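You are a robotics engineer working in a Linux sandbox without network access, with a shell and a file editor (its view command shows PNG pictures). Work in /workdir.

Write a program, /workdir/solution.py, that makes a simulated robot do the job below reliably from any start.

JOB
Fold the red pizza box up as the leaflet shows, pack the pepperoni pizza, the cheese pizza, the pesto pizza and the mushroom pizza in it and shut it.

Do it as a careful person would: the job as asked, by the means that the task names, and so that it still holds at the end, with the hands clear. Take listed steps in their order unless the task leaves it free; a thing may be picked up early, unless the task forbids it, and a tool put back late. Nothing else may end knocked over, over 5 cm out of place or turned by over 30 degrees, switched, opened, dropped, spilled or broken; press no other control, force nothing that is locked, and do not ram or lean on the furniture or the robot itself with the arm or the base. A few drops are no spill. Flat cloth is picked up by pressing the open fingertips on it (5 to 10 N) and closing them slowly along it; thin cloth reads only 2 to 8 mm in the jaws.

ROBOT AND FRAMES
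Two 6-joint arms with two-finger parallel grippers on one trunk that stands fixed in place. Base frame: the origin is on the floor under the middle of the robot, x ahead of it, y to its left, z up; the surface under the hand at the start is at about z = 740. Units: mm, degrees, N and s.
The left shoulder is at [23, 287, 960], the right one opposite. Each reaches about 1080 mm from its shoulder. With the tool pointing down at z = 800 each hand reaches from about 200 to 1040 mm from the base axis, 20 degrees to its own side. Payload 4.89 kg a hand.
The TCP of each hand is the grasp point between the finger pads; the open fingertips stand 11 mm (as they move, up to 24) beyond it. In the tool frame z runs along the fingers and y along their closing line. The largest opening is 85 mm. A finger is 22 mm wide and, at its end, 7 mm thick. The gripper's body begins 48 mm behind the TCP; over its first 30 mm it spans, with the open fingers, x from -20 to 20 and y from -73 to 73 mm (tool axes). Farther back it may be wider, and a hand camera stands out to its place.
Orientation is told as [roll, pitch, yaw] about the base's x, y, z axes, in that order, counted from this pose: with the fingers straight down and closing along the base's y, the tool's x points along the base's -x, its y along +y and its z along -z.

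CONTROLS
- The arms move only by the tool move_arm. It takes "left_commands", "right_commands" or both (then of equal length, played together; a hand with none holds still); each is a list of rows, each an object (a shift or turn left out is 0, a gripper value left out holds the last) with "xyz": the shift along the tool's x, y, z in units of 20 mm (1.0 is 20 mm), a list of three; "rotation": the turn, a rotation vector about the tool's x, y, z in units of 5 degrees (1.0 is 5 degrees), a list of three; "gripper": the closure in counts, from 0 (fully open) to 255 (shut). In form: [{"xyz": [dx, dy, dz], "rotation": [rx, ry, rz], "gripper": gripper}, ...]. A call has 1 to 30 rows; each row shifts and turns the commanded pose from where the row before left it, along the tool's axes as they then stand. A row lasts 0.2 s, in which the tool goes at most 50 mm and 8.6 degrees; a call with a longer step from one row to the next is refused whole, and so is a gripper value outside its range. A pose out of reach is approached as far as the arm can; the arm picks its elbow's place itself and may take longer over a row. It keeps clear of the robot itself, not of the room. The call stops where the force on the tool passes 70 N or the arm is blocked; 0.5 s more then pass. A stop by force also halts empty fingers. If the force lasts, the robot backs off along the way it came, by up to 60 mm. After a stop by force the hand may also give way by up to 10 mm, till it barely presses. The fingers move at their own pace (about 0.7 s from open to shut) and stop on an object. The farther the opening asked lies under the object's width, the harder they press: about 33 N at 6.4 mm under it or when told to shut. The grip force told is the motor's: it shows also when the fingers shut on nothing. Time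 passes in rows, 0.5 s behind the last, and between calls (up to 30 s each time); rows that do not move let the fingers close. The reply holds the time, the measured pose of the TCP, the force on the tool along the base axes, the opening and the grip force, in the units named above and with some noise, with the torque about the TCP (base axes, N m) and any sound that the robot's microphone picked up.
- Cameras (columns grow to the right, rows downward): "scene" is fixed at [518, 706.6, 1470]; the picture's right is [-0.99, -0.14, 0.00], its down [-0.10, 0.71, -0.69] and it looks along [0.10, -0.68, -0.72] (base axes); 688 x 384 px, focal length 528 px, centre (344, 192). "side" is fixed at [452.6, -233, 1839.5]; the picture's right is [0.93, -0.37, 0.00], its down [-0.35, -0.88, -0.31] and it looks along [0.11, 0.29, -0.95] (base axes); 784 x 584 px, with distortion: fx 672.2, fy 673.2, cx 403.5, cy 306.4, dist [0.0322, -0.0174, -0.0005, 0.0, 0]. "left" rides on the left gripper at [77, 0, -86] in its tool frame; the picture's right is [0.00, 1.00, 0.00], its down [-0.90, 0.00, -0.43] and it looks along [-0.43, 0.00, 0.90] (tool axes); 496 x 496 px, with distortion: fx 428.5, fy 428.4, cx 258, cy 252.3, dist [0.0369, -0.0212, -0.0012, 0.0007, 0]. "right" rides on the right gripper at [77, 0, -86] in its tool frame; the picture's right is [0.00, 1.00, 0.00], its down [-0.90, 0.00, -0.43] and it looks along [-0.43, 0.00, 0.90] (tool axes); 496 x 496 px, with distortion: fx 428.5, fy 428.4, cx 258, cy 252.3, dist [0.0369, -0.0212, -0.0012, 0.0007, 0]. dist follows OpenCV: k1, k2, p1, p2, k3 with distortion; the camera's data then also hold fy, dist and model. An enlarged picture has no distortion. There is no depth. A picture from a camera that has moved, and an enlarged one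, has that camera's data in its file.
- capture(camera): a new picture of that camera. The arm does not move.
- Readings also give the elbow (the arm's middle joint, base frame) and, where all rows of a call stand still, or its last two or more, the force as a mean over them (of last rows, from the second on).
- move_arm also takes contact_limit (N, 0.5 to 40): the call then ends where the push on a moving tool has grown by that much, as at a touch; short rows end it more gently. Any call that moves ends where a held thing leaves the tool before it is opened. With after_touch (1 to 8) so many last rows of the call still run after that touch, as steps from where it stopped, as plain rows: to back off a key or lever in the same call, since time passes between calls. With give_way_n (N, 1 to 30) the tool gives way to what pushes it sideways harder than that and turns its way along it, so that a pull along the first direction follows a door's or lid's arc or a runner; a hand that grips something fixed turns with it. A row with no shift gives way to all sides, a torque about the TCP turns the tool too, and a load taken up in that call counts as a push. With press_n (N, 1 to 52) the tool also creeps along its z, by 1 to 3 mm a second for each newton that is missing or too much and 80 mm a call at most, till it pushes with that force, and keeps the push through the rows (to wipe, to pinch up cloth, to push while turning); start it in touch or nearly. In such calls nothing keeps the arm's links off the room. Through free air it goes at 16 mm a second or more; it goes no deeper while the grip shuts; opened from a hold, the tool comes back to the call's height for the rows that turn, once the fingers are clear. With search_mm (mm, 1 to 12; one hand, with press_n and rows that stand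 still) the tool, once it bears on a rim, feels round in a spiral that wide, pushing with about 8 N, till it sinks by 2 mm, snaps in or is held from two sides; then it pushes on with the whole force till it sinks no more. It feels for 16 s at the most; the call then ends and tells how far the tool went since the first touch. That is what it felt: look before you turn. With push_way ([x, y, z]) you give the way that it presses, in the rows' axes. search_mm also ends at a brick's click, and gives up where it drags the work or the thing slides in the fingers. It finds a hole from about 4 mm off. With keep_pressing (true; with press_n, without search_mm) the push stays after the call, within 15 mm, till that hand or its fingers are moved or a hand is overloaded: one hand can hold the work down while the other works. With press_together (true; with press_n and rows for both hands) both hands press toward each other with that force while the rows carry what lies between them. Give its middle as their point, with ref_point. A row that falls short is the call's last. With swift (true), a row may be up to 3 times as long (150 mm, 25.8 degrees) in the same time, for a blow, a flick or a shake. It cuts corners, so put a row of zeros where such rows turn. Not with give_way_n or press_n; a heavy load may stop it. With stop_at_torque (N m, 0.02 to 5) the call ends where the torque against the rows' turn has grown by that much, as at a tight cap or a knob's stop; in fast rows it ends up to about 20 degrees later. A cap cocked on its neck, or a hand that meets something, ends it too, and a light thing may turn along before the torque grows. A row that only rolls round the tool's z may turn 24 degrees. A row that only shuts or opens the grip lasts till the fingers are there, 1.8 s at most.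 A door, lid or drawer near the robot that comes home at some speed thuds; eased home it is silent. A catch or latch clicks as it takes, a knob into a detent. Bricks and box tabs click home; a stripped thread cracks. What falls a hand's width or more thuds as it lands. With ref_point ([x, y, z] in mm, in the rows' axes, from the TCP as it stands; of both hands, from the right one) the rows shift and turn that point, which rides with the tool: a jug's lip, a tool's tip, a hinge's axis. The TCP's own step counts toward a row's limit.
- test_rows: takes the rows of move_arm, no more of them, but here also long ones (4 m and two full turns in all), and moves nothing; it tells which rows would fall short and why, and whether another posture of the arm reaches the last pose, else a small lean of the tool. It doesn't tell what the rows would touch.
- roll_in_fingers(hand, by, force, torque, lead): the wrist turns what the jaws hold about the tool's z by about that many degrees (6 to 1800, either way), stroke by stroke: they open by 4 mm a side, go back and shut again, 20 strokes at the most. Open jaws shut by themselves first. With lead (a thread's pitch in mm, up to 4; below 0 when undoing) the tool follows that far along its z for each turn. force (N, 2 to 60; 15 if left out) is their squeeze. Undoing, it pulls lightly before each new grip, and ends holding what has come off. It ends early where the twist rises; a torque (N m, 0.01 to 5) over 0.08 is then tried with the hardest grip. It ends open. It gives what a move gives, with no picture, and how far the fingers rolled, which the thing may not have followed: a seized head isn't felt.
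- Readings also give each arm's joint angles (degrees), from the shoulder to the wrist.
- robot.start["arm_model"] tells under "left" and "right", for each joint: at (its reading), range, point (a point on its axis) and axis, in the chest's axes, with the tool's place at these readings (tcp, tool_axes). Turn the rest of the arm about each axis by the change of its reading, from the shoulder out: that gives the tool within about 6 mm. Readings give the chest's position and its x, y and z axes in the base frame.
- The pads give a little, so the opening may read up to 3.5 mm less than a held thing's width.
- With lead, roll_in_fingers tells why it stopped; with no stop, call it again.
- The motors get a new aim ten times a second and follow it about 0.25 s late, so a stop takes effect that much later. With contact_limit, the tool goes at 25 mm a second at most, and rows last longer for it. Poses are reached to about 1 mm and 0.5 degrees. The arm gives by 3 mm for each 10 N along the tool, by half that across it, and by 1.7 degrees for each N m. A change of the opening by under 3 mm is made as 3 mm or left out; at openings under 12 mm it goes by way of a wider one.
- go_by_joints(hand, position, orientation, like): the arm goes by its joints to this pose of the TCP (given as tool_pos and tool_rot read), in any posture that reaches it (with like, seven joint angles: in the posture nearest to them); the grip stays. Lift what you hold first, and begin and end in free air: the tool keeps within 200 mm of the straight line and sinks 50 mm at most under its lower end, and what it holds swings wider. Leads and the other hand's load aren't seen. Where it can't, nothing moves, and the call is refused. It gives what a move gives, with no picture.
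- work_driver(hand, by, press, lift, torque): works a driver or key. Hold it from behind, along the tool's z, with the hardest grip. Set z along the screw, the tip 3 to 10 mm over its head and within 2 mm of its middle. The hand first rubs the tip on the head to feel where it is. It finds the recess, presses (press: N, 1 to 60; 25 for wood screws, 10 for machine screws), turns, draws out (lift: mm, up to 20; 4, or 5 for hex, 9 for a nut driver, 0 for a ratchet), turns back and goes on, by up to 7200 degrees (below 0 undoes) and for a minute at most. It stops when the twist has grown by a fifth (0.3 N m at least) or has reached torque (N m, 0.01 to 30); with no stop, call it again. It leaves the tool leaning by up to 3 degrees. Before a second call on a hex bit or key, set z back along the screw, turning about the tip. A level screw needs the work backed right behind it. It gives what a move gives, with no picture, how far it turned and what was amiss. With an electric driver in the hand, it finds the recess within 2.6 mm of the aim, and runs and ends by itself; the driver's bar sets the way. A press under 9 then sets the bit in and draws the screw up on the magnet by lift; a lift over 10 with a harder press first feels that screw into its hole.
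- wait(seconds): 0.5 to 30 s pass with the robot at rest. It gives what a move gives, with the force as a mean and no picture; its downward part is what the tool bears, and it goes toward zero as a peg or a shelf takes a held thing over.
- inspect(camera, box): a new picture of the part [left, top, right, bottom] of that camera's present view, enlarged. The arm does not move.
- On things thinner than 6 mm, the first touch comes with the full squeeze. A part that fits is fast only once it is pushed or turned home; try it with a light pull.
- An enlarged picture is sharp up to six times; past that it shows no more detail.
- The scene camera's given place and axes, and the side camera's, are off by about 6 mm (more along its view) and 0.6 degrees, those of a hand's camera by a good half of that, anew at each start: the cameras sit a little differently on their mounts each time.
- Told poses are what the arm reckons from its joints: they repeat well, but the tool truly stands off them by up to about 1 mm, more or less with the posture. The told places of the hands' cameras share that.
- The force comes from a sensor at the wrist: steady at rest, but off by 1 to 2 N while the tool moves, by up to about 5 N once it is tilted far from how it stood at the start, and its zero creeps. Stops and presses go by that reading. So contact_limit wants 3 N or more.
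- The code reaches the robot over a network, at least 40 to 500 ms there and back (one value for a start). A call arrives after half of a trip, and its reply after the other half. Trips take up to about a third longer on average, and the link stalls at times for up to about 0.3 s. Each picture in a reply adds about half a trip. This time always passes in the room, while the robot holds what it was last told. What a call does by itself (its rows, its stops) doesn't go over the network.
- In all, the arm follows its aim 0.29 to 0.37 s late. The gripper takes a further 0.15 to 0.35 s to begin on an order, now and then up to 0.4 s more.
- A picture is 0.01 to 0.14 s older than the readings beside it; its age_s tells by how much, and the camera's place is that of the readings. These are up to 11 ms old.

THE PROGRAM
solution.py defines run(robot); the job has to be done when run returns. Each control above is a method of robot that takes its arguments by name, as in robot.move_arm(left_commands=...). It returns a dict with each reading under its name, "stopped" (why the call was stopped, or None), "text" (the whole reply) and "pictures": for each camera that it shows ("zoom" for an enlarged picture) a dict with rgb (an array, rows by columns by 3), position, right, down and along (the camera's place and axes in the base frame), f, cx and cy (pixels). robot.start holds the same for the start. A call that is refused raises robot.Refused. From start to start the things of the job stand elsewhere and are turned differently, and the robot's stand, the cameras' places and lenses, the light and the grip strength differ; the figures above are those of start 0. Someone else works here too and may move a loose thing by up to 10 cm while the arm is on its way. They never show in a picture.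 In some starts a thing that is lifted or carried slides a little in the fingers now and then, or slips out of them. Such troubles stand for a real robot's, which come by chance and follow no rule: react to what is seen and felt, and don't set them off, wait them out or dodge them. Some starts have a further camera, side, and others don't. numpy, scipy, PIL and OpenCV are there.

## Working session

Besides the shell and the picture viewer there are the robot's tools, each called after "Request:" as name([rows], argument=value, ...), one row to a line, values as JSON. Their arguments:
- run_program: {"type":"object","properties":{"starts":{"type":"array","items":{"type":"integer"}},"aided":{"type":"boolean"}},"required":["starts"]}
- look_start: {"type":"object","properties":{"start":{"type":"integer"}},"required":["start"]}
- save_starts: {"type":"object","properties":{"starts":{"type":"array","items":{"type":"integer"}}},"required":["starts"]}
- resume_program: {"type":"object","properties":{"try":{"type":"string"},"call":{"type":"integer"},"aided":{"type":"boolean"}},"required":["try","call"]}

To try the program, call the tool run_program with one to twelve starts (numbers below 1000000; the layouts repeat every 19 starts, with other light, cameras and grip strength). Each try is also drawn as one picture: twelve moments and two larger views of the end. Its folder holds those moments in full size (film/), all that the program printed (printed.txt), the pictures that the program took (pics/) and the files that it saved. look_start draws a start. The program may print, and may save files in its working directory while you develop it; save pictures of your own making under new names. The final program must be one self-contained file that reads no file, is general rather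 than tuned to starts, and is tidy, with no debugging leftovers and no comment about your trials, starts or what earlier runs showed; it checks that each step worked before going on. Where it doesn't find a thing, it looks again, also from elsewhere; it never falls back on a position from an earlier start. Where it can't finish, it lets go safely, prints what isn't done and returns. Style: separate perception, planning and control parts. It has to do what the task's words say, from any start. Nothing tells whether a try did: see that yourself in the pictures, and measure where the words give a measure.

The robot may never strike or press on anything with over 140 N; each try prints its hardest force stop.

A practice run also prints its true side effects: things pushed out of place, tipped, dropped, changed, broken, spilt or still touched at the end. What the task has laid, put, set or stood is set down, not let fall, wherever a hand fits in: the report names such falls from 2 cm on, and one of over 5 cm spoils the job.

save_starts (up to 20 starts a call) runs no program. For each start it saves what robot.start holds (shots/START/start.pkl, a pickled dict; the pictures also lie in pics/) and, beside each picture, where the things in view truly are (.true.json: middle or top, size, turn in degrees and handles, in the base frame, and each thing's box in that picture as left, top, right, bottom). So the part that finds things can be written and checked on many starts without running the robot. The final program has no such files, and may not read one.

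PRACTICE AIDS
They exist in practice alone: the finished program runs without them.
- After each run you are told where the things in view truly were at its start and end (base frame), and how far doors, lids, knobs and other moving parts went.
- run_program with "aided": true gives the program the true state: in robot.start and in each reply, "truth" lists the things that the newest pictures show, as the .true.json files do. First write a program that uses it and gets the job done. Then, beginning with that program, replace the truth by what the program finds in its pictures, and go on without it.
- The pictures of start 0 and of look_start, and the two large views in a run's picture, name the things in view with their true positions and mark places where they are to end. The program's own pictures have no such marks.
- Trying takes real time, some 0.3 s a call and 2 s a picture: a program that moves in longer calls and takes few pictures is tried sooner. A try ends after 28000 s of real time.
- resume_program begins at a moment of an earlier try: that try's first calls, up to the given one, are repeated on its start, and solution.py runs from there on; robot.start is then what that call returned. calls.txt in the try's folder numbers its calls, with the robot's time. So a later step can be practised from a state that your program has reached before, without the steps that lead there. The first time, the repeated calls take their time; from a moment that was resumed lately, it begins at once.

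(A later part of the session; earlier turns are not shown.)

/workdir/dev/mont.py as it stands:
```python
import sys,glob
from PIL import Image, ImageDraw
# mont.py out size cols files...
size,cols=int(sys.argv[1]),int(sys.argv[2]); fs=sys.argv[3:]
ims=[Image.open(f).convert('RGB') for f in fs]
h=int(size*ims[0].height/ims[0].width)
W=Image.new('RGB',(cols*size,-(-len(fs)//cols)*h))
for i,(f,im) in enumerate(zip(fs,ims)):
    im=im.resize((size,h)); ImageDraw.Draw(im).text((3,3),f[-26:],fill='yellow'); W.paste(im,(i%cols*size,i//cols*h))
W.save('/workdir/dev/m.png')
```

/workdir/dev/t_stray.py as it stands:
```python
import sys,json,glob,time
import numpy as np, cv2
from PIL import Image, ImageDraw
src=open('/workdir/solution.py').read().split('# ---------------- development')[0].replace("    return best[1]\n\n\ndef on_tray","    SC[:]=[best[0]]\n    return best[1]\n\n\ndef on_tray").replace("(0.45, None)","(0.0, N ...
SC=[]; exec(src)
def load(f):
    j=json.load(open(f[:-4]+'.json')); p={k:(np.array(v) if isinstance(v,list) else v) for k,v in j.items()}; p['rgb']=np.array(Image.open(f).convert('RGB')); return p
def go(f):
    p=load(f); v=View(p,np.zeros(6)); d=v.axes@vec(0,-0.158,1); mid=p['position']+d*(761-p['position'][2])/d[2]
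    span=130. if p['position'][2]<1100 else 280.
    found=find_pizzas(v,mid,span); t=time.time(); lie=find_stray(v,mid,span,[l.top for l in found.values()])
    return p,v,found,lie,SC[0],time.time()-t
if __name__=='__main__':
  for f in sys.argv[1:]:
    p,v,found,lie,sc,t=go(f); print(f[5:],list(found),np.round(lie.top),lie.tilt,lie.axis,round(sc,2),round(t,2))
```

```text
The box is folded, packed and shut.

start 254: the program ran to its end; ended at 915 s after 328 calls; force stops 1, the hardest at 70 N; side effects: none; picture: runs/080_start254/film.png
truly, at the start (base frame, mm): red pizza box middle [419.0, 130.0, 741.0], turned -28.0 degrees; pepperoni pizza middle [498.0, -228.0, 753.0], turned -2.0 degrees; red pizza box inside top [420.0, 131.0, 743.0], turned -28.0 degrees; cheese pizza middle [586.0, -231.0, 753.0], turned 38.0 degrees; pesto pizza middle [501.0, -140.0, 753.0], turned 78.0 degrees; mushroom pizza middle [589.0, -143.0, 753.0], turned 118.0 degrees; red pizza box right side middle [509.0, 82.0, 741.0], turned to 0.0 degrees (shut 90.0, open 0.0); red pizza box right back ear middle [559.0, 176.0, 741.0], turned to 0.0 degrees (shut 90.0, open 0.0); red pizza box back wall middle [470.0, 224.0, 741.0], turned to -0.0 degrees (shut 90.0, open 0.0); red pizza box right front ear middle [458.0, -14.0, 741.0], turned to -0.0 degrees (shut 90.0, open 0.0); red pizza box right lid wing middle [601.0, 273.0, 741.0], turned to 0.0 degrees (shut 90.0, open 0.0); red pizza box front wall middle [369.0, 35.0, 741.0], turned to -0.0 degrees (shut 90.0, open 0.0); red pizza box wall top middle [357.0, 14.0, 741.0], turned to -0.0 degrees (shut 90.0, open 0.0); red pizza box lid middle [518.0, 314.0, 741.0], turned to 0.0 degrees (shut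 90.0, open 0.0); pizza project tray middle [543.0, -185.0, 748.0], turned -2.0 degrees; red pizza box inner wall middle [346.0, -7.0, 741.0], turned to 0.0 degrees (shut 90.0, open 0.0)
truly, at the end (base frame, mm): red pizza box middle [593.0, 142.0, 741.0], turned -1.0 degrees; pepperoni pizza middle [624.0, 174.0, 751.0], turned -12.0 degrees; red pizza box inside top [593.0, 143.0, 743.0], turned -1.0 degrees; cheese pizza middle [586.0, -231.0, 753.0], turned 38.0 degrees; pesto pizza middle [501.0, -140.0, 753.0], turned 78.0 degrees; mushroom pizza middle [589.0, -143.0, 753.0], turned 118.0 degrees; red pizza box lid flap middle [597.0, 381.0, 890.0], turned to 55.9 degrees (shut 90.0, open 0.0); red pizza box left lid wing middle [520.0, 315.0, 835.0], turned to 93.5 degrees (shut 90.0, open 0.0); red pizza box lid middle [596.0, 321.0, 821.0], turned to -0.7 degrees (shut 90.0, open 0.0); red pizza box right lid wing middle [672.0, 312.0, 835.0], turned to 90.4 degrees (shut 90.0, open 0.0); red pizza box left back ear middle [536.0, 225.0, 762.0], turned to 91.8 degrees (shut 90.0, open 0.0); red pizza box left side middle [511.0, 143.0, 762.0], turned to 89.1 degrees (shut 90.0, open 0.0); red pizza box back wall middle [594.0, 244.0, 755.0], turned to 41.1 degrees (shut 90.0, open 0.0); red pizza box left front ear middle [535.0, 59.0, 762.0], turned to 89.5 degrees (shut 90.0, open 0.0); red pizza box wall top middle [591.0, 58.0, 783.0], turned to 90.5 degrees (shut 90.0, open 0.0); red pizza box right back ear middle [653.0, 224.0, 762.0], turned to 89.8 degrees (shut 90.0, open 0.0)
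truly, parts that move: red pizza box right side turns from 90 (shut) to 0 (open) degrees: 0 at the start, 0 to 145.3 on the way, 89.1 at the end; red pizza box right back ear turns from 90 (shut) to 0 (open) degrees: 0 at the start, -26 to 151.5 on the way, 89.8 at the end; red pizza box back wall turns from 90 (shut) to 0 (open) degrees: -0 at the start, -0 to 90.6 on the way, 41.1 at the end; red pizza box right front ear turns from 90 (shut) to 0 (open) degrees: -0 at the start, -26.1 to 150 on the way, 89.5 at the end; red pizza box right lid wing turns from 90 (shut) to 0 (open) degrees: 0 at the start, 0 to 157.9 on the way, 90.4 at the end; red pizza box front wall turns from 90 (shut) to 0 (open) degrees: -0 at the start, -0 to 90.7 on the way, 89.3 at the end; red pizza box wall top turns from 90 (shut) to 0 (open) degrees: -0 at the start, -0 to 97.9 on the way, 90.5 at the end; red pizza box lid turns from 90 (shut) to 0 (open) degrees: 0 at the start, -4.2 to 12.5 on the way, -0.7 at the end
Not done: packing the pizzas, shutting the lid; the pepperoni pizza is not to be seen.
```

```bash
cd /workdir && d=runs/080_start254; ls $d/pics/*.png | tail -14 | xargs -n1 basename | tr '\n' ' '; python3 dev/mont.py 330 4 $(ls $d/pics/*.png | tail -14 | head -8); tail -62 $d/calls.txt | awk '{printf "%s:%.1f%s ", $1, $2-p, substr($4,1,1); p=$2} END {print ""}'; grep -n "log(\|truth\|open(" solution.py
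```

```text
334_left.png 340_right.png 342_right.png 344_right.png 346_right.png 361_right.png 363_right.png 365_right.png 367_right.png 369_right.png 372_right.png 374_right.png 376_right.png 378_right.png 267:779.5m 268:2.7m 269:2.7m 270:3.4m 271:8.6w 272:3.3m 273:1.4m 274:2.6m 275:0.0c 276:4.2m 277:2.2m 278:4.2m 279:3.6w 280:3.0m 281:1.7m 282:1.6m 283:2.1m 284:0.1c 285:3.8m 286:2.2m 287:2.6m 288:4.0m 289:3.5m 290:0.1c 291:3.1m 292:0.1c 293:3.5m 294:0.1c 295:2.9m 296:0.1c 297:3.3m 298:5.3m 299:2.4m 300:2.4m 301:1.2m 302:2.9m 303:1.0m 304:2.2m 305:3.6m 306:2.6m 307:2.2m 308:2.2m 309:2.6m 310:0.0c 311:2.3m 312:0.1c 313:3.5m 314:0.1c 315:2.9m 316:0.1c 317:3.2m 318:0.1c 319:2.8m 320:0.0c 321:3.7m 322:0.1c 323:2.5m 324:0.1c 325:3.5m 326:0.1c 327:1.8m 328:1.4m 
445:    shade = np.log(sample(view.light, pixels) + 1.0)
```

View /workdir/dev/m.png

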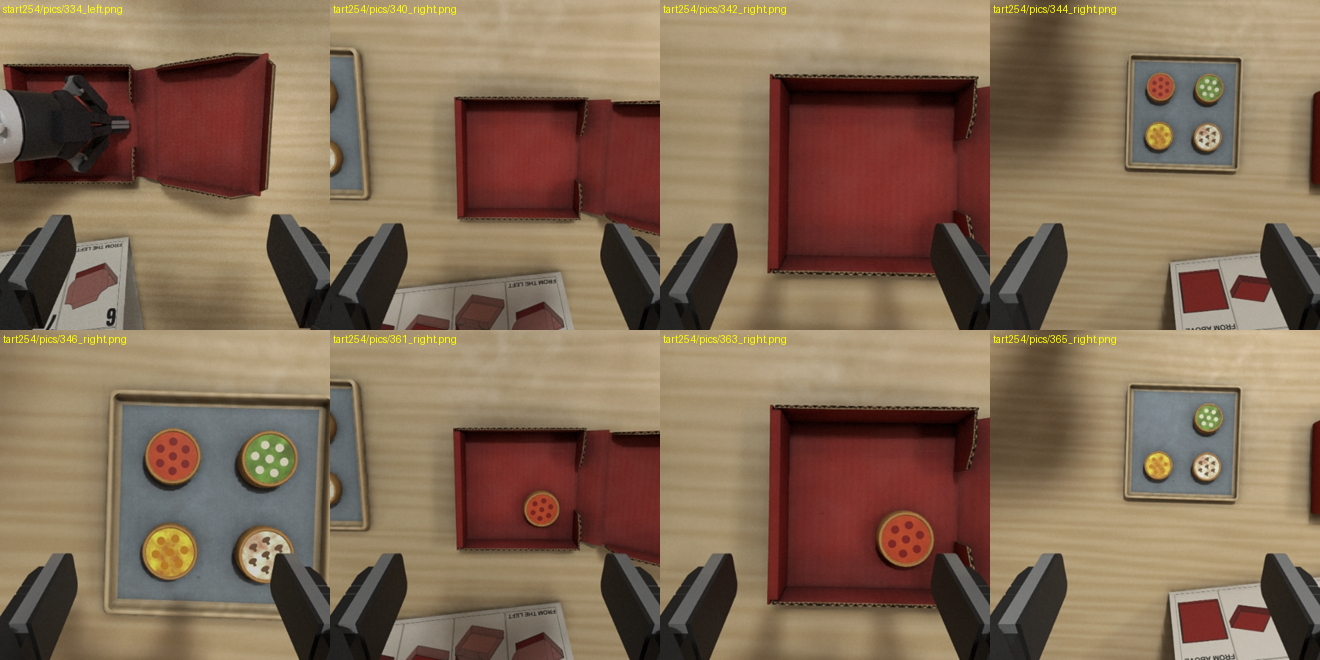

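```bash
cd /workdir; ls runs/080_start254/pics | tail -40; cat runs/080_start254/printed.txt; cat dev/t_cost.py; sed -n 1,60p dev/t_shut2.py; wc -l src/*
```

```text
274_left.json
274_left.png
286_left.json
286_left.png
298_left.json
298_left.png
300_left.json
300_left.png
311_left.json
311_left.png
324_left.json
324_left.png
334_left.json
334_left.png
340_right.json
340_right.png
342_right.json
342_right.png
344_right.json
344_right.png
346_right.json
346_right.png
361_right.json
361_right.png
363_right.json
363_right.png
365_right.json
365_right.png
367_right.json
367_right.png
369_right.json
369_right.png
372_right.json
372_right.png
374_right.json
374_right.png
376_right.json
376_right.png
378_right.json
378_right.png
Not done: packing the pizzas, shutting the lid; the pepperoni pizza is not to be seen.
import sys; sys.argv,fs=sys.argv[:1],sys.argv[1:]
exec(open('/workdir/dev/t_stray.py').read().split("if __name__")[0].replace('SC=[]; exec(src)','SC=[]; CO={}; exec(src.replace("        if cost[best] < topping.slack:","        CO[name]=(round(float(cost[best]),3),[round(float(x[best]),3) for x in (no_crust,glow)],np.round(inside[best],2).tolist())\\n        if cost[best] < topping.slack:"))'))
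for f in fs:
    p=load(f); v=View(p,np.zeros(6)); d=v.axes@vec(0,-0.158,1); mid=p['position']+d*(761-p['position'][2])/d[2]
    found=find_pizzas(v,mid,130. if p['position'][2]<1100 else 280.); print(f[5:],list(found),CO)
import sys,json,glob,re,os,pickle
import numpy as np
from PIL import Image
exec(open('/workdir/solution.py').read().split('# ---------------- development')[0])
np.set_printoptions(precision=1,suppress=True,linewidth=200)
def load(f):
    j=json.load(open(f[:-4]+'.json')); p={k:(np.array(v) if isinstance(v,list) else v) for k,v in j.items()}; p['rgb']=np.array(Image.open(f).convert('RGB')); return p
def seat_of(d):
    """seat of the right camera from the last run of six consecutive right pictures early on"""
    c='/workdir/dev/seats.pkl'; C=pickle.load(open(c,'rb')) if os.path.exists(c) else {}
    if d in C: return C[d]
    F=sorted(glob.glob(d+'/pics/*.png')); F=[f for f in F if int(os.path.basename(f)[:3])<200]
    run=None
    for i in range(len(F)-11):
        if all('right' in f for f in F[i:i+6]) and all('left' in f for f in F[i+6:i+12]): run=F[i:i+6]
    views=[View(load(f),np.zeros(6)) for f in run]
    box,_=TableMap(views,740.).find_blank()
    fit=fit_box(views,rough_fit(views[2:3],box),learn_seat=True)
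    C[d]=(fit.seat,fit.box.frame.origin,fit.box.frame.yaw); pickle.dump(C,open(c,'wb')); return C[d]
B={**dict.fromkeys(PANELS,90.0),'floor':0.}
if __name__=='__main__':
  for d in sys.argv[1:]:
    seat,o,yaw=seat_of(d)
    F=[f for f in sorted(glob.glob(d+'/pics/*right.png'))[-7:] if load(f)['along'][2]>-0.75]
    for f in F:
        v=[View(load(f),seat)]; cr=['back wall','lid']
        R=[rough_fit(v,Box(Frame(o,yaw),{**B,**g}),cr) for g in [{}]+OPEN_LIDS]
        r=max(R,key=lambda r:agreement(v,r)); fit=fit_box(v,r,cr)
        print(f[5:],[(agreement(v,r),round(r.bends['back wall']),round(r.bends['lid'])) for r in R][:2], vec(*[fit.box.bends[c] for c in cr]),fit.spread,fit.support)
  100 src/10_geometry.py
   87 src/20_model.py
  296 src/30_vision.py
  412 src/40_planning.py
  170 src/50_control.py
  656 src/60_job.py
 1721 total
```

```bash
cd /workdir; cat src/30_vision.py
```

```text
# ======================================================================================
# Perception
# ======================================================================================

WOOD = vec(1.15, 1.0, 0.76)     # the table's colour, by which each picture is balanced
EDGE_REDNESS = 0.15             # halfway between table and card
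SEAT_SPREAD = vec(4, 4, 5, 0.4, 0.4, 0.4)       # how far off a hand's camera may be seated


class View:
    """A picture sorted by colour, and its camera; seat corrects the camera's given pose."""

    def __init__(self, picture, seat):
        self.camera, self.seat = picture, seat
        self.axes = np.column_stack([picture[key] for key in ("right", "down", "along")])
        rgb = cv2.GaussianBlur(picture["rgb"].astype(np.float32), (0, 0), 0.6) + 1.0
        self.shape = rgb.shape[:2]
        rows, columns = np.indices(self.shape)
        fingers = (rows - picture["cy"] > 0.13 * picture["f"]) & (abs(columns - picture["cx"]) > 0.31 * picture["f"])
        self.lit = ~fingers & (rgb.max(axis=2) > 50.0)
        self.glare = self.lit & (rgb[..., 1] > 235.0)
        clipped = np.clip((rgb[..., 0] - 220.0) / 25.0, 0.0, 1.0)
        tint = rgb / rgb[..., 1:2]
        wooden = self.lit & (rgb[..., 0] < 250.0) & (np.abs(tint / WOOD - 1.0).max(axis=2) < 0.1)
        rgb /= np.median(tint[wooden], axis=0) if wooden.mean() > 0.05 else WOOD
        red, green, blue = rgb.transpose(2, 0, 1)
        self.light = green
        self.redness = (red - green) / (red + green)
        self.blueness = (blue - green) / (blue + green)
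        # Where the red channel is at its limit the card is redder than it reads.
        self.card_tone = self.redness + 1.6 * clipped * np.maximum(self.redness - 0.04, 0.0)
        self.card = self.lit & (self.card_tone > 0.25) & (self.blueness > -0.02)
        self.wood = self.lit & ~self.glare & (np.abs(self.redness) < 0.055) & (np.abs(self.blueness) < 0.07)
        self.table = self.wood | self.glare
        self.tray = ~fingers & ~self.glare & (self.redness < -0.03) & (self.blueness > 0.1)

    def project(self, points, seat=None):
        """Pixels (column, row) of points in the base frame."""
        seat, camera = self.seat if seat is None else seat, self.camera
        local = (points - camera["position"]) @ self.axes - seat[:3]
        local = local @ Rotation.from_rotvec(seat[3:], degrees=True).as_matrix()
        ray = np.clip(local[..., :2] / np.maximum(local[..., 2:], 1.0), -2.0, 2.0)
        u, v = ray[..., 0], ray[..., 1]
        k1, k2, p1, p2, k3 = camera.get("dist", [0.0] * 5)
        r2 = np.minimum(u * u + v * v, 1.0)
        gain = 1.0 + r2 * (k1 + r2 * (k2 + r2 * k3))
        u, v = (u * gain + 2 * p1 * u * v + p2 * (r2 + 2 * u * u),
                v * gain + 2 * p2 * u * v + p1 * (r2 + 2 * v * v))
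        return np.stack([camera["cx"] + camera["f"] * u,
                         camera["cy"] + camera.get("fy", camera["f"]) * v], axis=-1) - 0.5

    def shows(self, kind, points):
        """Whether this kind of surface (card, wood, glare, table or tray) is seen at these points."""
        return sample(getattr(self, kind), self.project(points)) > 0.5

    def silhouette(self, box):
        mask = np.zeros(self.shape, np.uint8)
        for face in box.outlines(SKIN) + box.outlines(-SKIN):
            corners = np.linspace(face, np.roll(face, -1, axis=0), 4, endpoint=False, axis=1)
            pixels = self.project(corners.reshape(-1, 3))
            cv2.fillPoly(mask, [np.round(16 * pixels).astype(np.int32)], 1, shift=4)
        return mask.astype(bool)


def sample(image, pixels):
    """The image's values at these (column, row) places; zero outside."""
    return ndimage.map_coordinates(image.astype(np.float32), [pixels[..., 1], pixels[..., 0]], order=1)


def _edge_marks():
    """Marks along every panel's edges: the panel's name, the mark and the edge's direction."""
    marks = []
    for name, panel in PANELS.items():
        corners = vec(*[(x, y, 0) for x, y in panel.outline])
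        for start, end in zip(corners, np.roll(corners, -1, axis=0)):
            length = np.linalg.norm(end - start)
            way = (end - start) / length
            marks += [(name, start + along * way, way) for along in np.arange(4.0, length - 3.0, 5.0)]
    return [np.array(column) for column in zip(*marks)]


MARK_PANEL, MARK_POINT, MARK_WAY = _edge_marks()


def place_marks(box, panels, points):
    placed, result = box.placements(), np.zeros_like(points)
    for name in set(panels):
        result[panels == name] = points[panels == name] @ placed[name][0].T + placed[name][1]
    return result


Edges = namedtuple("Edges", "panels points normals seen")


def match_edges(view, box, reach):
    """Pairs the marks on the box's silhouette with the nearest edge between card and table."""
    top, bottom, ahead = (view.project(place_marks(box, MARK_PANEL, MARK_POINT + shift))
                          for shift in (SKIN * Z, -SKIN * Z, SKIN * Z + MARK_WAY))
    normals = (ahead - top)[:, ::-1] * [1.0, -1.0]
    normals /= np.linalg.norm(normals, axis=1, keepdims=True) + 1e-9
    mask = view.silhouette(box)
    normals *= np.where(sample(mask, top + 4 * normals) > 0.5, -1.0, 1.0)[:, None]
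    face = np.where(np.sum((top - bottom) * normals, axis=1) > 0, 1.0, -1.0)
    pixels = np.where(face[:, None] > 0, top, bottom)

    def along_normals(image, steps):
        return sample(image, pixels[:, None] + steps[None, :, None] * normals[:, None])

    on_rim = ((along_normals(mask, vec(2, 4, 6)).max(axis=1) < 0.5)
              & (along_normals(mask, vec(-2, -4)).min(axis=1) > 0.5))
    steps = np.arange(-reach - 4.0, reach + 4.1)
    excess = along_normals(view.card_tone, steps) - EDGE_REDNESS
    inner, outer = excess[:, 3:-4], excess[:, 4:-3]
    crossing = ((inner >= 0) & (outer < 0) & (along_normals(view.card, steps)[:, :-7] > 0.5)
                & (along_normals(view.table, steps)[:, 7:] > 0.5))
    offsets = np.where(crossing, steps[3:-4] + inner / np.maximum(inner - outer, 1e-6), np.inf)
    nearest = offsets[np.arange(len(offsets)), np.abs(offsets).argmin(axis=1)]
    good = on_rim & np.isfinite(nearest)
    return Edges(MARK_PANEL[good], (MARK_POINT + SKIN * face[:, None] * Z)[good], normals[good],
                 pixels[good] + nearest[good, None] * normals[good])


def agreement(views, box):
    """By how many pixels the box covers more card than bare table."""
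    masks = [view.silhouette(box) for view in views]
    return sum(int(view.card[mask].sum()) - int(view.table[mask].sum()) for view, mask in zip(views, masks))


def rough_fit(views, box, creases=(), loose=True):
    """Walks the named creases, and a loose box's place, to where it agrees best with the views."""
    units = np.diag([1.0, 1.0, 0.3] + [0.7] * len(creases))[0 if loose else 3:]
    best = agreement(views, box)
    for size in (24, 12, 6, 3):
        before = None
        while best != before:
            before = best
            for unit in [*units, *-units]:
                trial = box.changed(creases, size * unit)
                if (value := agreement(views, trial)) > best + 15 * size:
                    best, box = value, trial
    return box


# spread: the standard errors of x, y, yaw and the bends; support: matched marks in each view.
Fit = namedtuple("Fit", "box seat spread support")


def fit_box(views, box, creases=(), loose=True, learn_seat=False):
    """Fits the named creases, a loose box's place and, if asked, the camera's seat to the views."""
    count = 3 + len(creases)
    prior = np.concatenate([vec(30, 30, 10) if loose else np.full(3, 0.01), np.full(len(creases), 15.0),
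                            SEAT_SPREAD if learn_seat else []])

    def misses(values, edges):
        moved, seat = box.changed(creases, values[:count]), values[count:] if learn_seat else None
        return [np.sum((view.project(place_marks(moved, e.panels, e.points), seat) - e.seen)
                       * e.normals, axis=1) for view, e in zip(views, edges)]

    values = np.zeros(len(prior))
    for reach in (20, 14, 9, 6, 4, 3, 3):
        edges = [match_edges(view, box.changed(creases, values[:count]), reach) for view in views]
        miss = np.concatenate(misses(values, edges))
        slope = np.column_stack([(np.concatenate(misses(values + 0.05 * unit, edges)) - miss) / 0.05
                                 for unit in np.eye(len(prior))])
        step = np.zeros(len(prior))
        for scale in (reach / 2.0, reach / 3.0, reach / 4.0):
            weight = 1.0 / (1.0 + ((miss + slope @ step) / scale) ** 2)
            firmness = (slope.T * weight) @ slope + np.diag(prior ** -2.0)
            step = -np.linalg.solve(firmness, (slope.T * weight) @ miss + values / prior ** 2)
        values += step
        if learn_seat:
            for view in views:
                view.seat = values[count:].copy()
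    support = [int(np.sum(np.abs(miss) < 1.2)) for miss in misses(values, edges)]
    return Fit(box.changed(creases, values[:count]), views[0].seat,
               np.sqrt(np.diag(np.linalg.inv(firmness)))[:count], support)


class TableMap:
    """What the pictures show on the table's plane, on a grid in the base frame."""

    CELL = 4.0
    CORNER = vec(100, -720)
    SIZE = (270, 370)

    def __init__(self, views, height):
        self.height = height
        cells = np.stack(np.meshgrid(*map(np.arange, self.SIZE), indexing="ij"), axis=-1)
        points = self.point(cells)
        self.card, wood, glare, tray = (np.any([view.shows(kind, points) for view in views], axis=0)
                                        for kind in ("card", "wood", "glare", "tray"))
        self.table = wood | (glare & ~tray)

    def point(self, cells):
        flat = self.CORNER + self.CELL * np.asarray(cells, float)
        return np.concatenate([flat, np.full(flat.shape[:-1] + (1,), self.height)], axis=-1)

    def cells(self, points):
        return (points[..., :2] - self.CORNER) / self.CELL

    def footprint(self, box):
        mask = np.zeros(self.SIZE, np.uint8)
        for face in box.outlines():
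            cv2.fillPoly(mask, [np.round(self.cells(face)[:, ::-1]).astype(np.int32)], 1)
        return mask.astype(bool)

    def find_blank(self):
        """The flat blank that best explains the red cells, and the share of it that is seen."""
        evidence = self.card.astype(np.float32) - self.table
        half, best = 88, (-np.inf, None)
        padded = np.pad(evidence, half)
        for yaw in np.arange(-180.0, 180.0, 3.0):
            shape = self.footprint(Box(Frame(self.point((half, half)), yaw)))[:2 * half + 1, :2 * half + 1]
            pattern = 2.0 * shape - ndimage.maximum_filter(shape, 9)
            _, score, _, (column, row) = cv2.minMaxLoc(
                cv2.matchTemplate(padded, pattern.astype(np.float32), cv2.TM_CCORR))
            if score > best[0]:
                best = (score, Box(Frame(self.point((row, column)), yaw)))
        return best[1], self.card[self.footprint(best[1])].mean()

    def room(self, box):
        """A function that tells how far points are from all that is neither bare table nor this box."""
        free = self.table | ndimage.binary_dilation(self.footprint(box), iterations=2)
        free = ndimage.binary_opening(free | ~ndimage.binary_opening(~free), iterations=2)
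        distance = self.CELL * (ndimage.distance_transform_edt(free) - ndimage.distance_transform_edt(~free))
        return lambda points: ndimage.map_coordinates(distance, self.cells(points).T, order=1)


PIZZA_WIDTH, PIZZA_HEIGHT = 52.0, 16.0
TRAY_FLOOR = 5.0
CRUST = vec(0.06, -0.11)        # redness and blueness

# glow: the log of how much lighter than the crust it is; slack: the worst match that counts.
Topping = namedtuple("Topping", "colour glow slack")
TOPPINGS = {"pepperoni": Topping(vec(0.36, -0.07), -0.3, 0.075),
            "cheese": Topping(vec(0.04, -0.30), 0.45, 0.075),
            "pesto": Topping(vec(-0.16, -0.18), 0.15, 0.06),
            "mushroom": Topping(vec(-0.03, 0.055), 0.55, 0.024)}


# How a pizza lies: the middle of its top, whether the topping is up, its tilt, and the yaw of the tilt's axis.
Lie = namedtuple("Lie", "top upright tilt axis", defaults=(True, 0, 0))


def level_grid(middle, span):
    offsets = np.arange(-span, span + 1.0)
    return middle + np.stack(np.meshgrid(offsets, offsets, [0.0], indexing="ij"), axis=-1)[:, :, 0]


def find_pizzas(view, middle, span):
    """The pizzas that lie topping up within span of middle, with their tops on its level."""
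    points = level_grid(middle, span)
    pixels = view.project(points)
    colour = np.dstack([sample(view.redness, pixels), sample(view.blueness, pixels)])
    colour[sample(view.lit, pixels) < 0.5] = (-0.1, 0.25)
    shade = np.log(sample(view.light, pixels) + 1.0)
    radius = np.hypot(*np.mgrid[-26:27, -26:27])

    def mean(image, inner, outer):
        ring = ((radius >= inner) & (radius <= outer)).astype(np.float32)
        return cv2.filter2D(image, -1, ring / ring.sum())

    crust, border = (22.5, 25.0), (17.5, 20.5)
    no_crust = mean(((colour - CRUST) ** 2).sum(axis=2), *crust)
    glow, inside = mean(shade, *border) - mean(shade, *crust), mean(colour, 0.0, 20.0)
    found = {}
    for name, topping in TOPPINGS.items():
        cost = (no_crust + mean(((colour - topping.colour) ** 2).sum(axis=2), *border)
                + 3.0 * ((inside - topping.colour) ** 2).sum(axis=2) + 0.1 * (glow - topping.glow) ** 2)
        best = np.unravel_index(cost.argmin(), cost.shape)
        if cost[best] < topping.slack:
            found[name] = Lie(points[best])
    return found


def find_stray(view, middle, span, others):
    """A pizza that leans, stands on its rim or lies face down, told by its crust's outline; or None."""
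    points, radius = level_grid(middle, span), PIZZA_WIDTH / 2.0
    crusty = np.clip((-view.blueness - 0.05) / 0.06, 0.0, 1.0) * (view.lit & (view.redness < 0.25))
    crust = sample(crusty, view.project(points))
    for other in others:
        crust[apart(points, other) < radius + 2.0] = 0.3
    cells, best = level_grid(np.zeros(3), 35.0), (0.45, None)
    for tilt, axis in [(0, 0), *product((50, 60, 70, 80, 90), range(-20, 160, 10))]:
        (c, s), (along, across, _) = cos_sin(tilt), np.abs(cells @ turn(Z, axis)).transpose(2, 0, 1)
        shape = (along <= radius) & (across <= c * np.sqrt(np.abs(radius ** 2 - along ** 2)) + s * PIZZA_HEIGHT / 2.0)
        inner, outer = (shape ^ grow(shape, iterations=3) for grow in (ndimage.binary_erosion, ndimage.binary_dilation))
        score = cv2.filter2D(crust, -1, inner / inner.sum() - outer / outer.sum())
        if score.max() > best[0]:
            best = (score.max(), Lie(points.reshape(-1, 3)[score.argmax()], False, tilt, axis))
    return best[1]


def on_tray(view, top):
    ring = vec(*[(36 * c, 36 * s, -PIZZA_HEIGHT) for c, s in map(cos_sin, range(0, 360, 10))])
    return view.shows("tray", top + ring).mean() > 0.33
```

```bash
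cd /workdir; python3 dev/t_cost.py runs/080_start254/pics/3{4,6,7}*_right.png; cat dev/t_stray.py; python3 dev/mont.py 400 3 runs/080_start254/pics/36*_right.png runs/080_start254/pics/37*_right.png
```

```text
080_start254/pics/340_right.png [] {'pepperoni': (0.167, [0.076, -0.304], [0.3499999940395355, 0.05000000074505806]), 'cheese': (0.34, [0.012, 0.031], [0.009999999776482582, -0.019999999552965164]), 'pesto': (0.226, [0.012, -0.005], [0.009999999776482582, -0.019999999552965164]), 'mushroom': (0.04, [0.026, 0.416], [-0.0, 0.009999999776482582])}
080_start254/pics/342_right.png [] {'pepperoni': (0.208, [0.099, -0.065], [0.3400000035762787, 0.05000000074505806]), 'cheese': (0.375, [0.014, -0.009], [0.0, -0.009999999776482582]), 'pesto': (0.235, [0.014, -0.007], [0.0, -0.009999999776482582]), 'mushroom': (0.04, [0.034, 0.507], [-0.009999999776482582, 0.019999999552965164])}
080_start254/pics/344_right.png ['pepperoni', 'cheese', 'pesto', 'mushroom'] {'pepperoni': (0.031, [0.006, -0.204], [0.3199999928474426, 0.0]), 'cheese': (0.008, [0.005, 0.399], [0.05000000074505806, -0.30000001192092896]), 'pesto': (0.027, [0.004, 0.224], [-0.14000000059604645, -0.10000000149011612]), 'mushroom': (0.007, [0.005, 0.526], [-0.019999999552965164, 0.05000000074505806])}
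080_start254/pics/346_right.png ['pepperoni', 'cheese', 'pesto'] {'pepperoni': (0.018, [0.002, -0.334], [0.3400000035762787, -0.009999999776482582]), 'cheese': (0.016, [0.003, 0.423], [0.05999999865889549, -0.3499999940395355]), 'pesto': (0.015, [0.003, 0.195], [-0.15000000596046448, -0.11999999731779099]), 'mushroom': (0.038, [0.018, 0.172], [-0.009999999776482582, 0.019999999552965164])}
080_start254/pics/361_right.png ['pepperoni'] {'pepperoni': (0.013, [0.006, -0.341], [0.38999998569488525, -0.07000000029802322]), 'cheese': (0.339, [0.011, 0.027], [0.009999999776482582, -0.019999999552965164]), 'pesto': (0.226, [0.011, 0.004], [0.009999999776482582, -0.019999999552965164]), 'mushroom': (0.04, [0.023, 0.339], [-0.0, 0.009999999776482582])}
080_start254/pics/363_right.png [] {'pepperoni': (0.086, [0.035, -0.246], [0.3499999940395355, -0.03999999910593033]), 'cheese': (0.374, [0.014, -0.008], [0.0, -0.009999999776482582]), 'pesto': (0.235, [0.014, -0.008], [0.0, -0.009999999776482582]), 'mushroom': (0.041, [0.034, 0.504], [-0.009999999776482582, 0.019999999552965164])}
080_start254/pics/365_right.png ['cheese', 'pesto', 'mushroom'] {'pepperoni': (0.119, [0.05, -0.39], [0.3799999952316284, -0.09000000357627869]), 'cheese': (0.008, [0.005, 0.426], [0.05000000074505806, -0.30000001192092896]), 'pesto': (0.028, [0.005, 0.193], [-0.14000000059604645, -0.10000000149011612]), 'mushroom': (0.007, [0.005, 0.534], [-0.019999999552965164, 0.05000000074505806])}
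080_start254/pics/367_right.png ['cheese', 'pesto', 'mushroom'] {'pepperoni': (0.153, [0.07, -0.266], [0.3499999940395355, 0.05999999865889549]), 'cheese': (0.062, [0.039, 0.295], [0.05999999865889549, -0.3700000047683716]), 'pesto': (0.013, [0.004, 0.139], [-0.14000000059604645, -0.1599999964237213]), 'mushroom': (0.017, [0.012, 0.467], [-0.009999999776482582, 0.029999999329447746])}
080_start254/pics/369_right.png ['cheese', 'pesto'] {'pepperoni': (0.314, [0.008, -0.143], [0.09000000357627869, -0.029999999329447746]), 'cheese': (0.017, [0.006, 0.388], [0.05999999865889549, -0.3499999940395355]), 'pesto': (0.014, [0.004, 0.169], [-0.14000000059604645, -0.14000000059604645]), 'mushroom': (0.041, [0.019, 0.161], [-0.009999999776482582, 0.019999999552965164])}
080_start254/pics/372_right.png ['cheese', 'pesto', 'mushroom'] {'pepperoni': (0.412, [0.005, -0.018], [0.05000000074505806, -0.05000000074505806]), 'cheese': (0.011, [0.005, 0.44], [0.05000000074505806, -0.27000001072883606]), 'pesto': (0.029, [0.006, 0.195], [-0.14000000059604645, -0.10000000149011612]), 'mushroom': (0.008, [0.007, 0.55], [-0.019999999552965164, 0.05000000074505806])}
080_start254/pics/374_right.png ['pesto', 'mushroom'] {'pepperoni': (0.184, [0.093, -0.134], [0.3499999940395355, 0.05000000074505806]), 'cheese': (0.207, [0.013, 0.279], [-0.12999999523162842, -0.1599999964237213]), 'pesto': (0.013, [0.004, 0.15], [-0.14000000059604645, -0.1599999964237213]), 'mushroom': (0.011, [0.006, 0.472], [-0.009999999776482582, 0.029999999329447746])}
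080_start254/pics/376_right.png ['cheese', 'pesto', 'mushroom'] {'pepperoni': (0.154, [0.082, -0.183], [0.3499999940395355, -0.0]), 'cheese': (0.014, [0.006, 0.392], [0.05999999865889549, -0.3400000035762787]), 'pesto': (0.018, [0.004, 0.212], [-0.14000000059604645, -0.11999999731779099]), 'mushroom': (0.007, [0.004, 0.521], [-0.019999999552965164, 0.03999999910593033])}
080_start254/pics/378_right.png [] {'pepperoni': (0.149, [0.074, -0.301], [0.36000001430511475, 0.07000000029802322]), 'cheese': (0.238, [0.006, 0.004], [0.10000000149011612, -0.07999999821186066]), 'pesto': (0.226, [0.012, 0.041], [0.0, -0.019999999552965164]), 'mushroom': (0.04, [0.013, 0.203], [-0.0, 0.0])}
import sys,json,glob,time
import numpy as np, cv2
from PIL import Image, ImageDraw
src=open('/workdir/solution.py').read().split('# ---------------- development')[0].replace("    return best[1]\n\n\ndef on_tray","    SC[:]=[best[0]]\n    return best[1]\n\n\ndef on_tray").replace("(0.45, None)","(0.0, None)")
SC=[]; exec(src)
def load(f):
    j=json.load(open(f[:-4]+'.json')); p={k:(np.array(v) if isinstance(v,list) else v) for k,v in j.items()}; p['rgb']=np.array(Image.open(f).convert('RGB')); return p
def go(f):
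    p=load(f); v=View(p,np.zeros(6)); d=v.axes@vec(0,-0.158,1); mid=p['position']+d*(761-p['position'][2])/d[2]
    span=130. if p['position'][2]<1100 else 280.
    found=find_pizzas(v,mid,span); t=time.time(); lie=find_stray(v,mid,span,[l.top for l in found.values()])
    return p,v,found,lie,SC[0],time.time()-t
if __name__=='__main__':
  for f in sys.argv[1:]:
    p,v,found,lie,sc,t=go(f); print(f[5:],list(found),np.round(lie.top),lie.tilt,lie.axis,round(sc,2),round(t,2))
```

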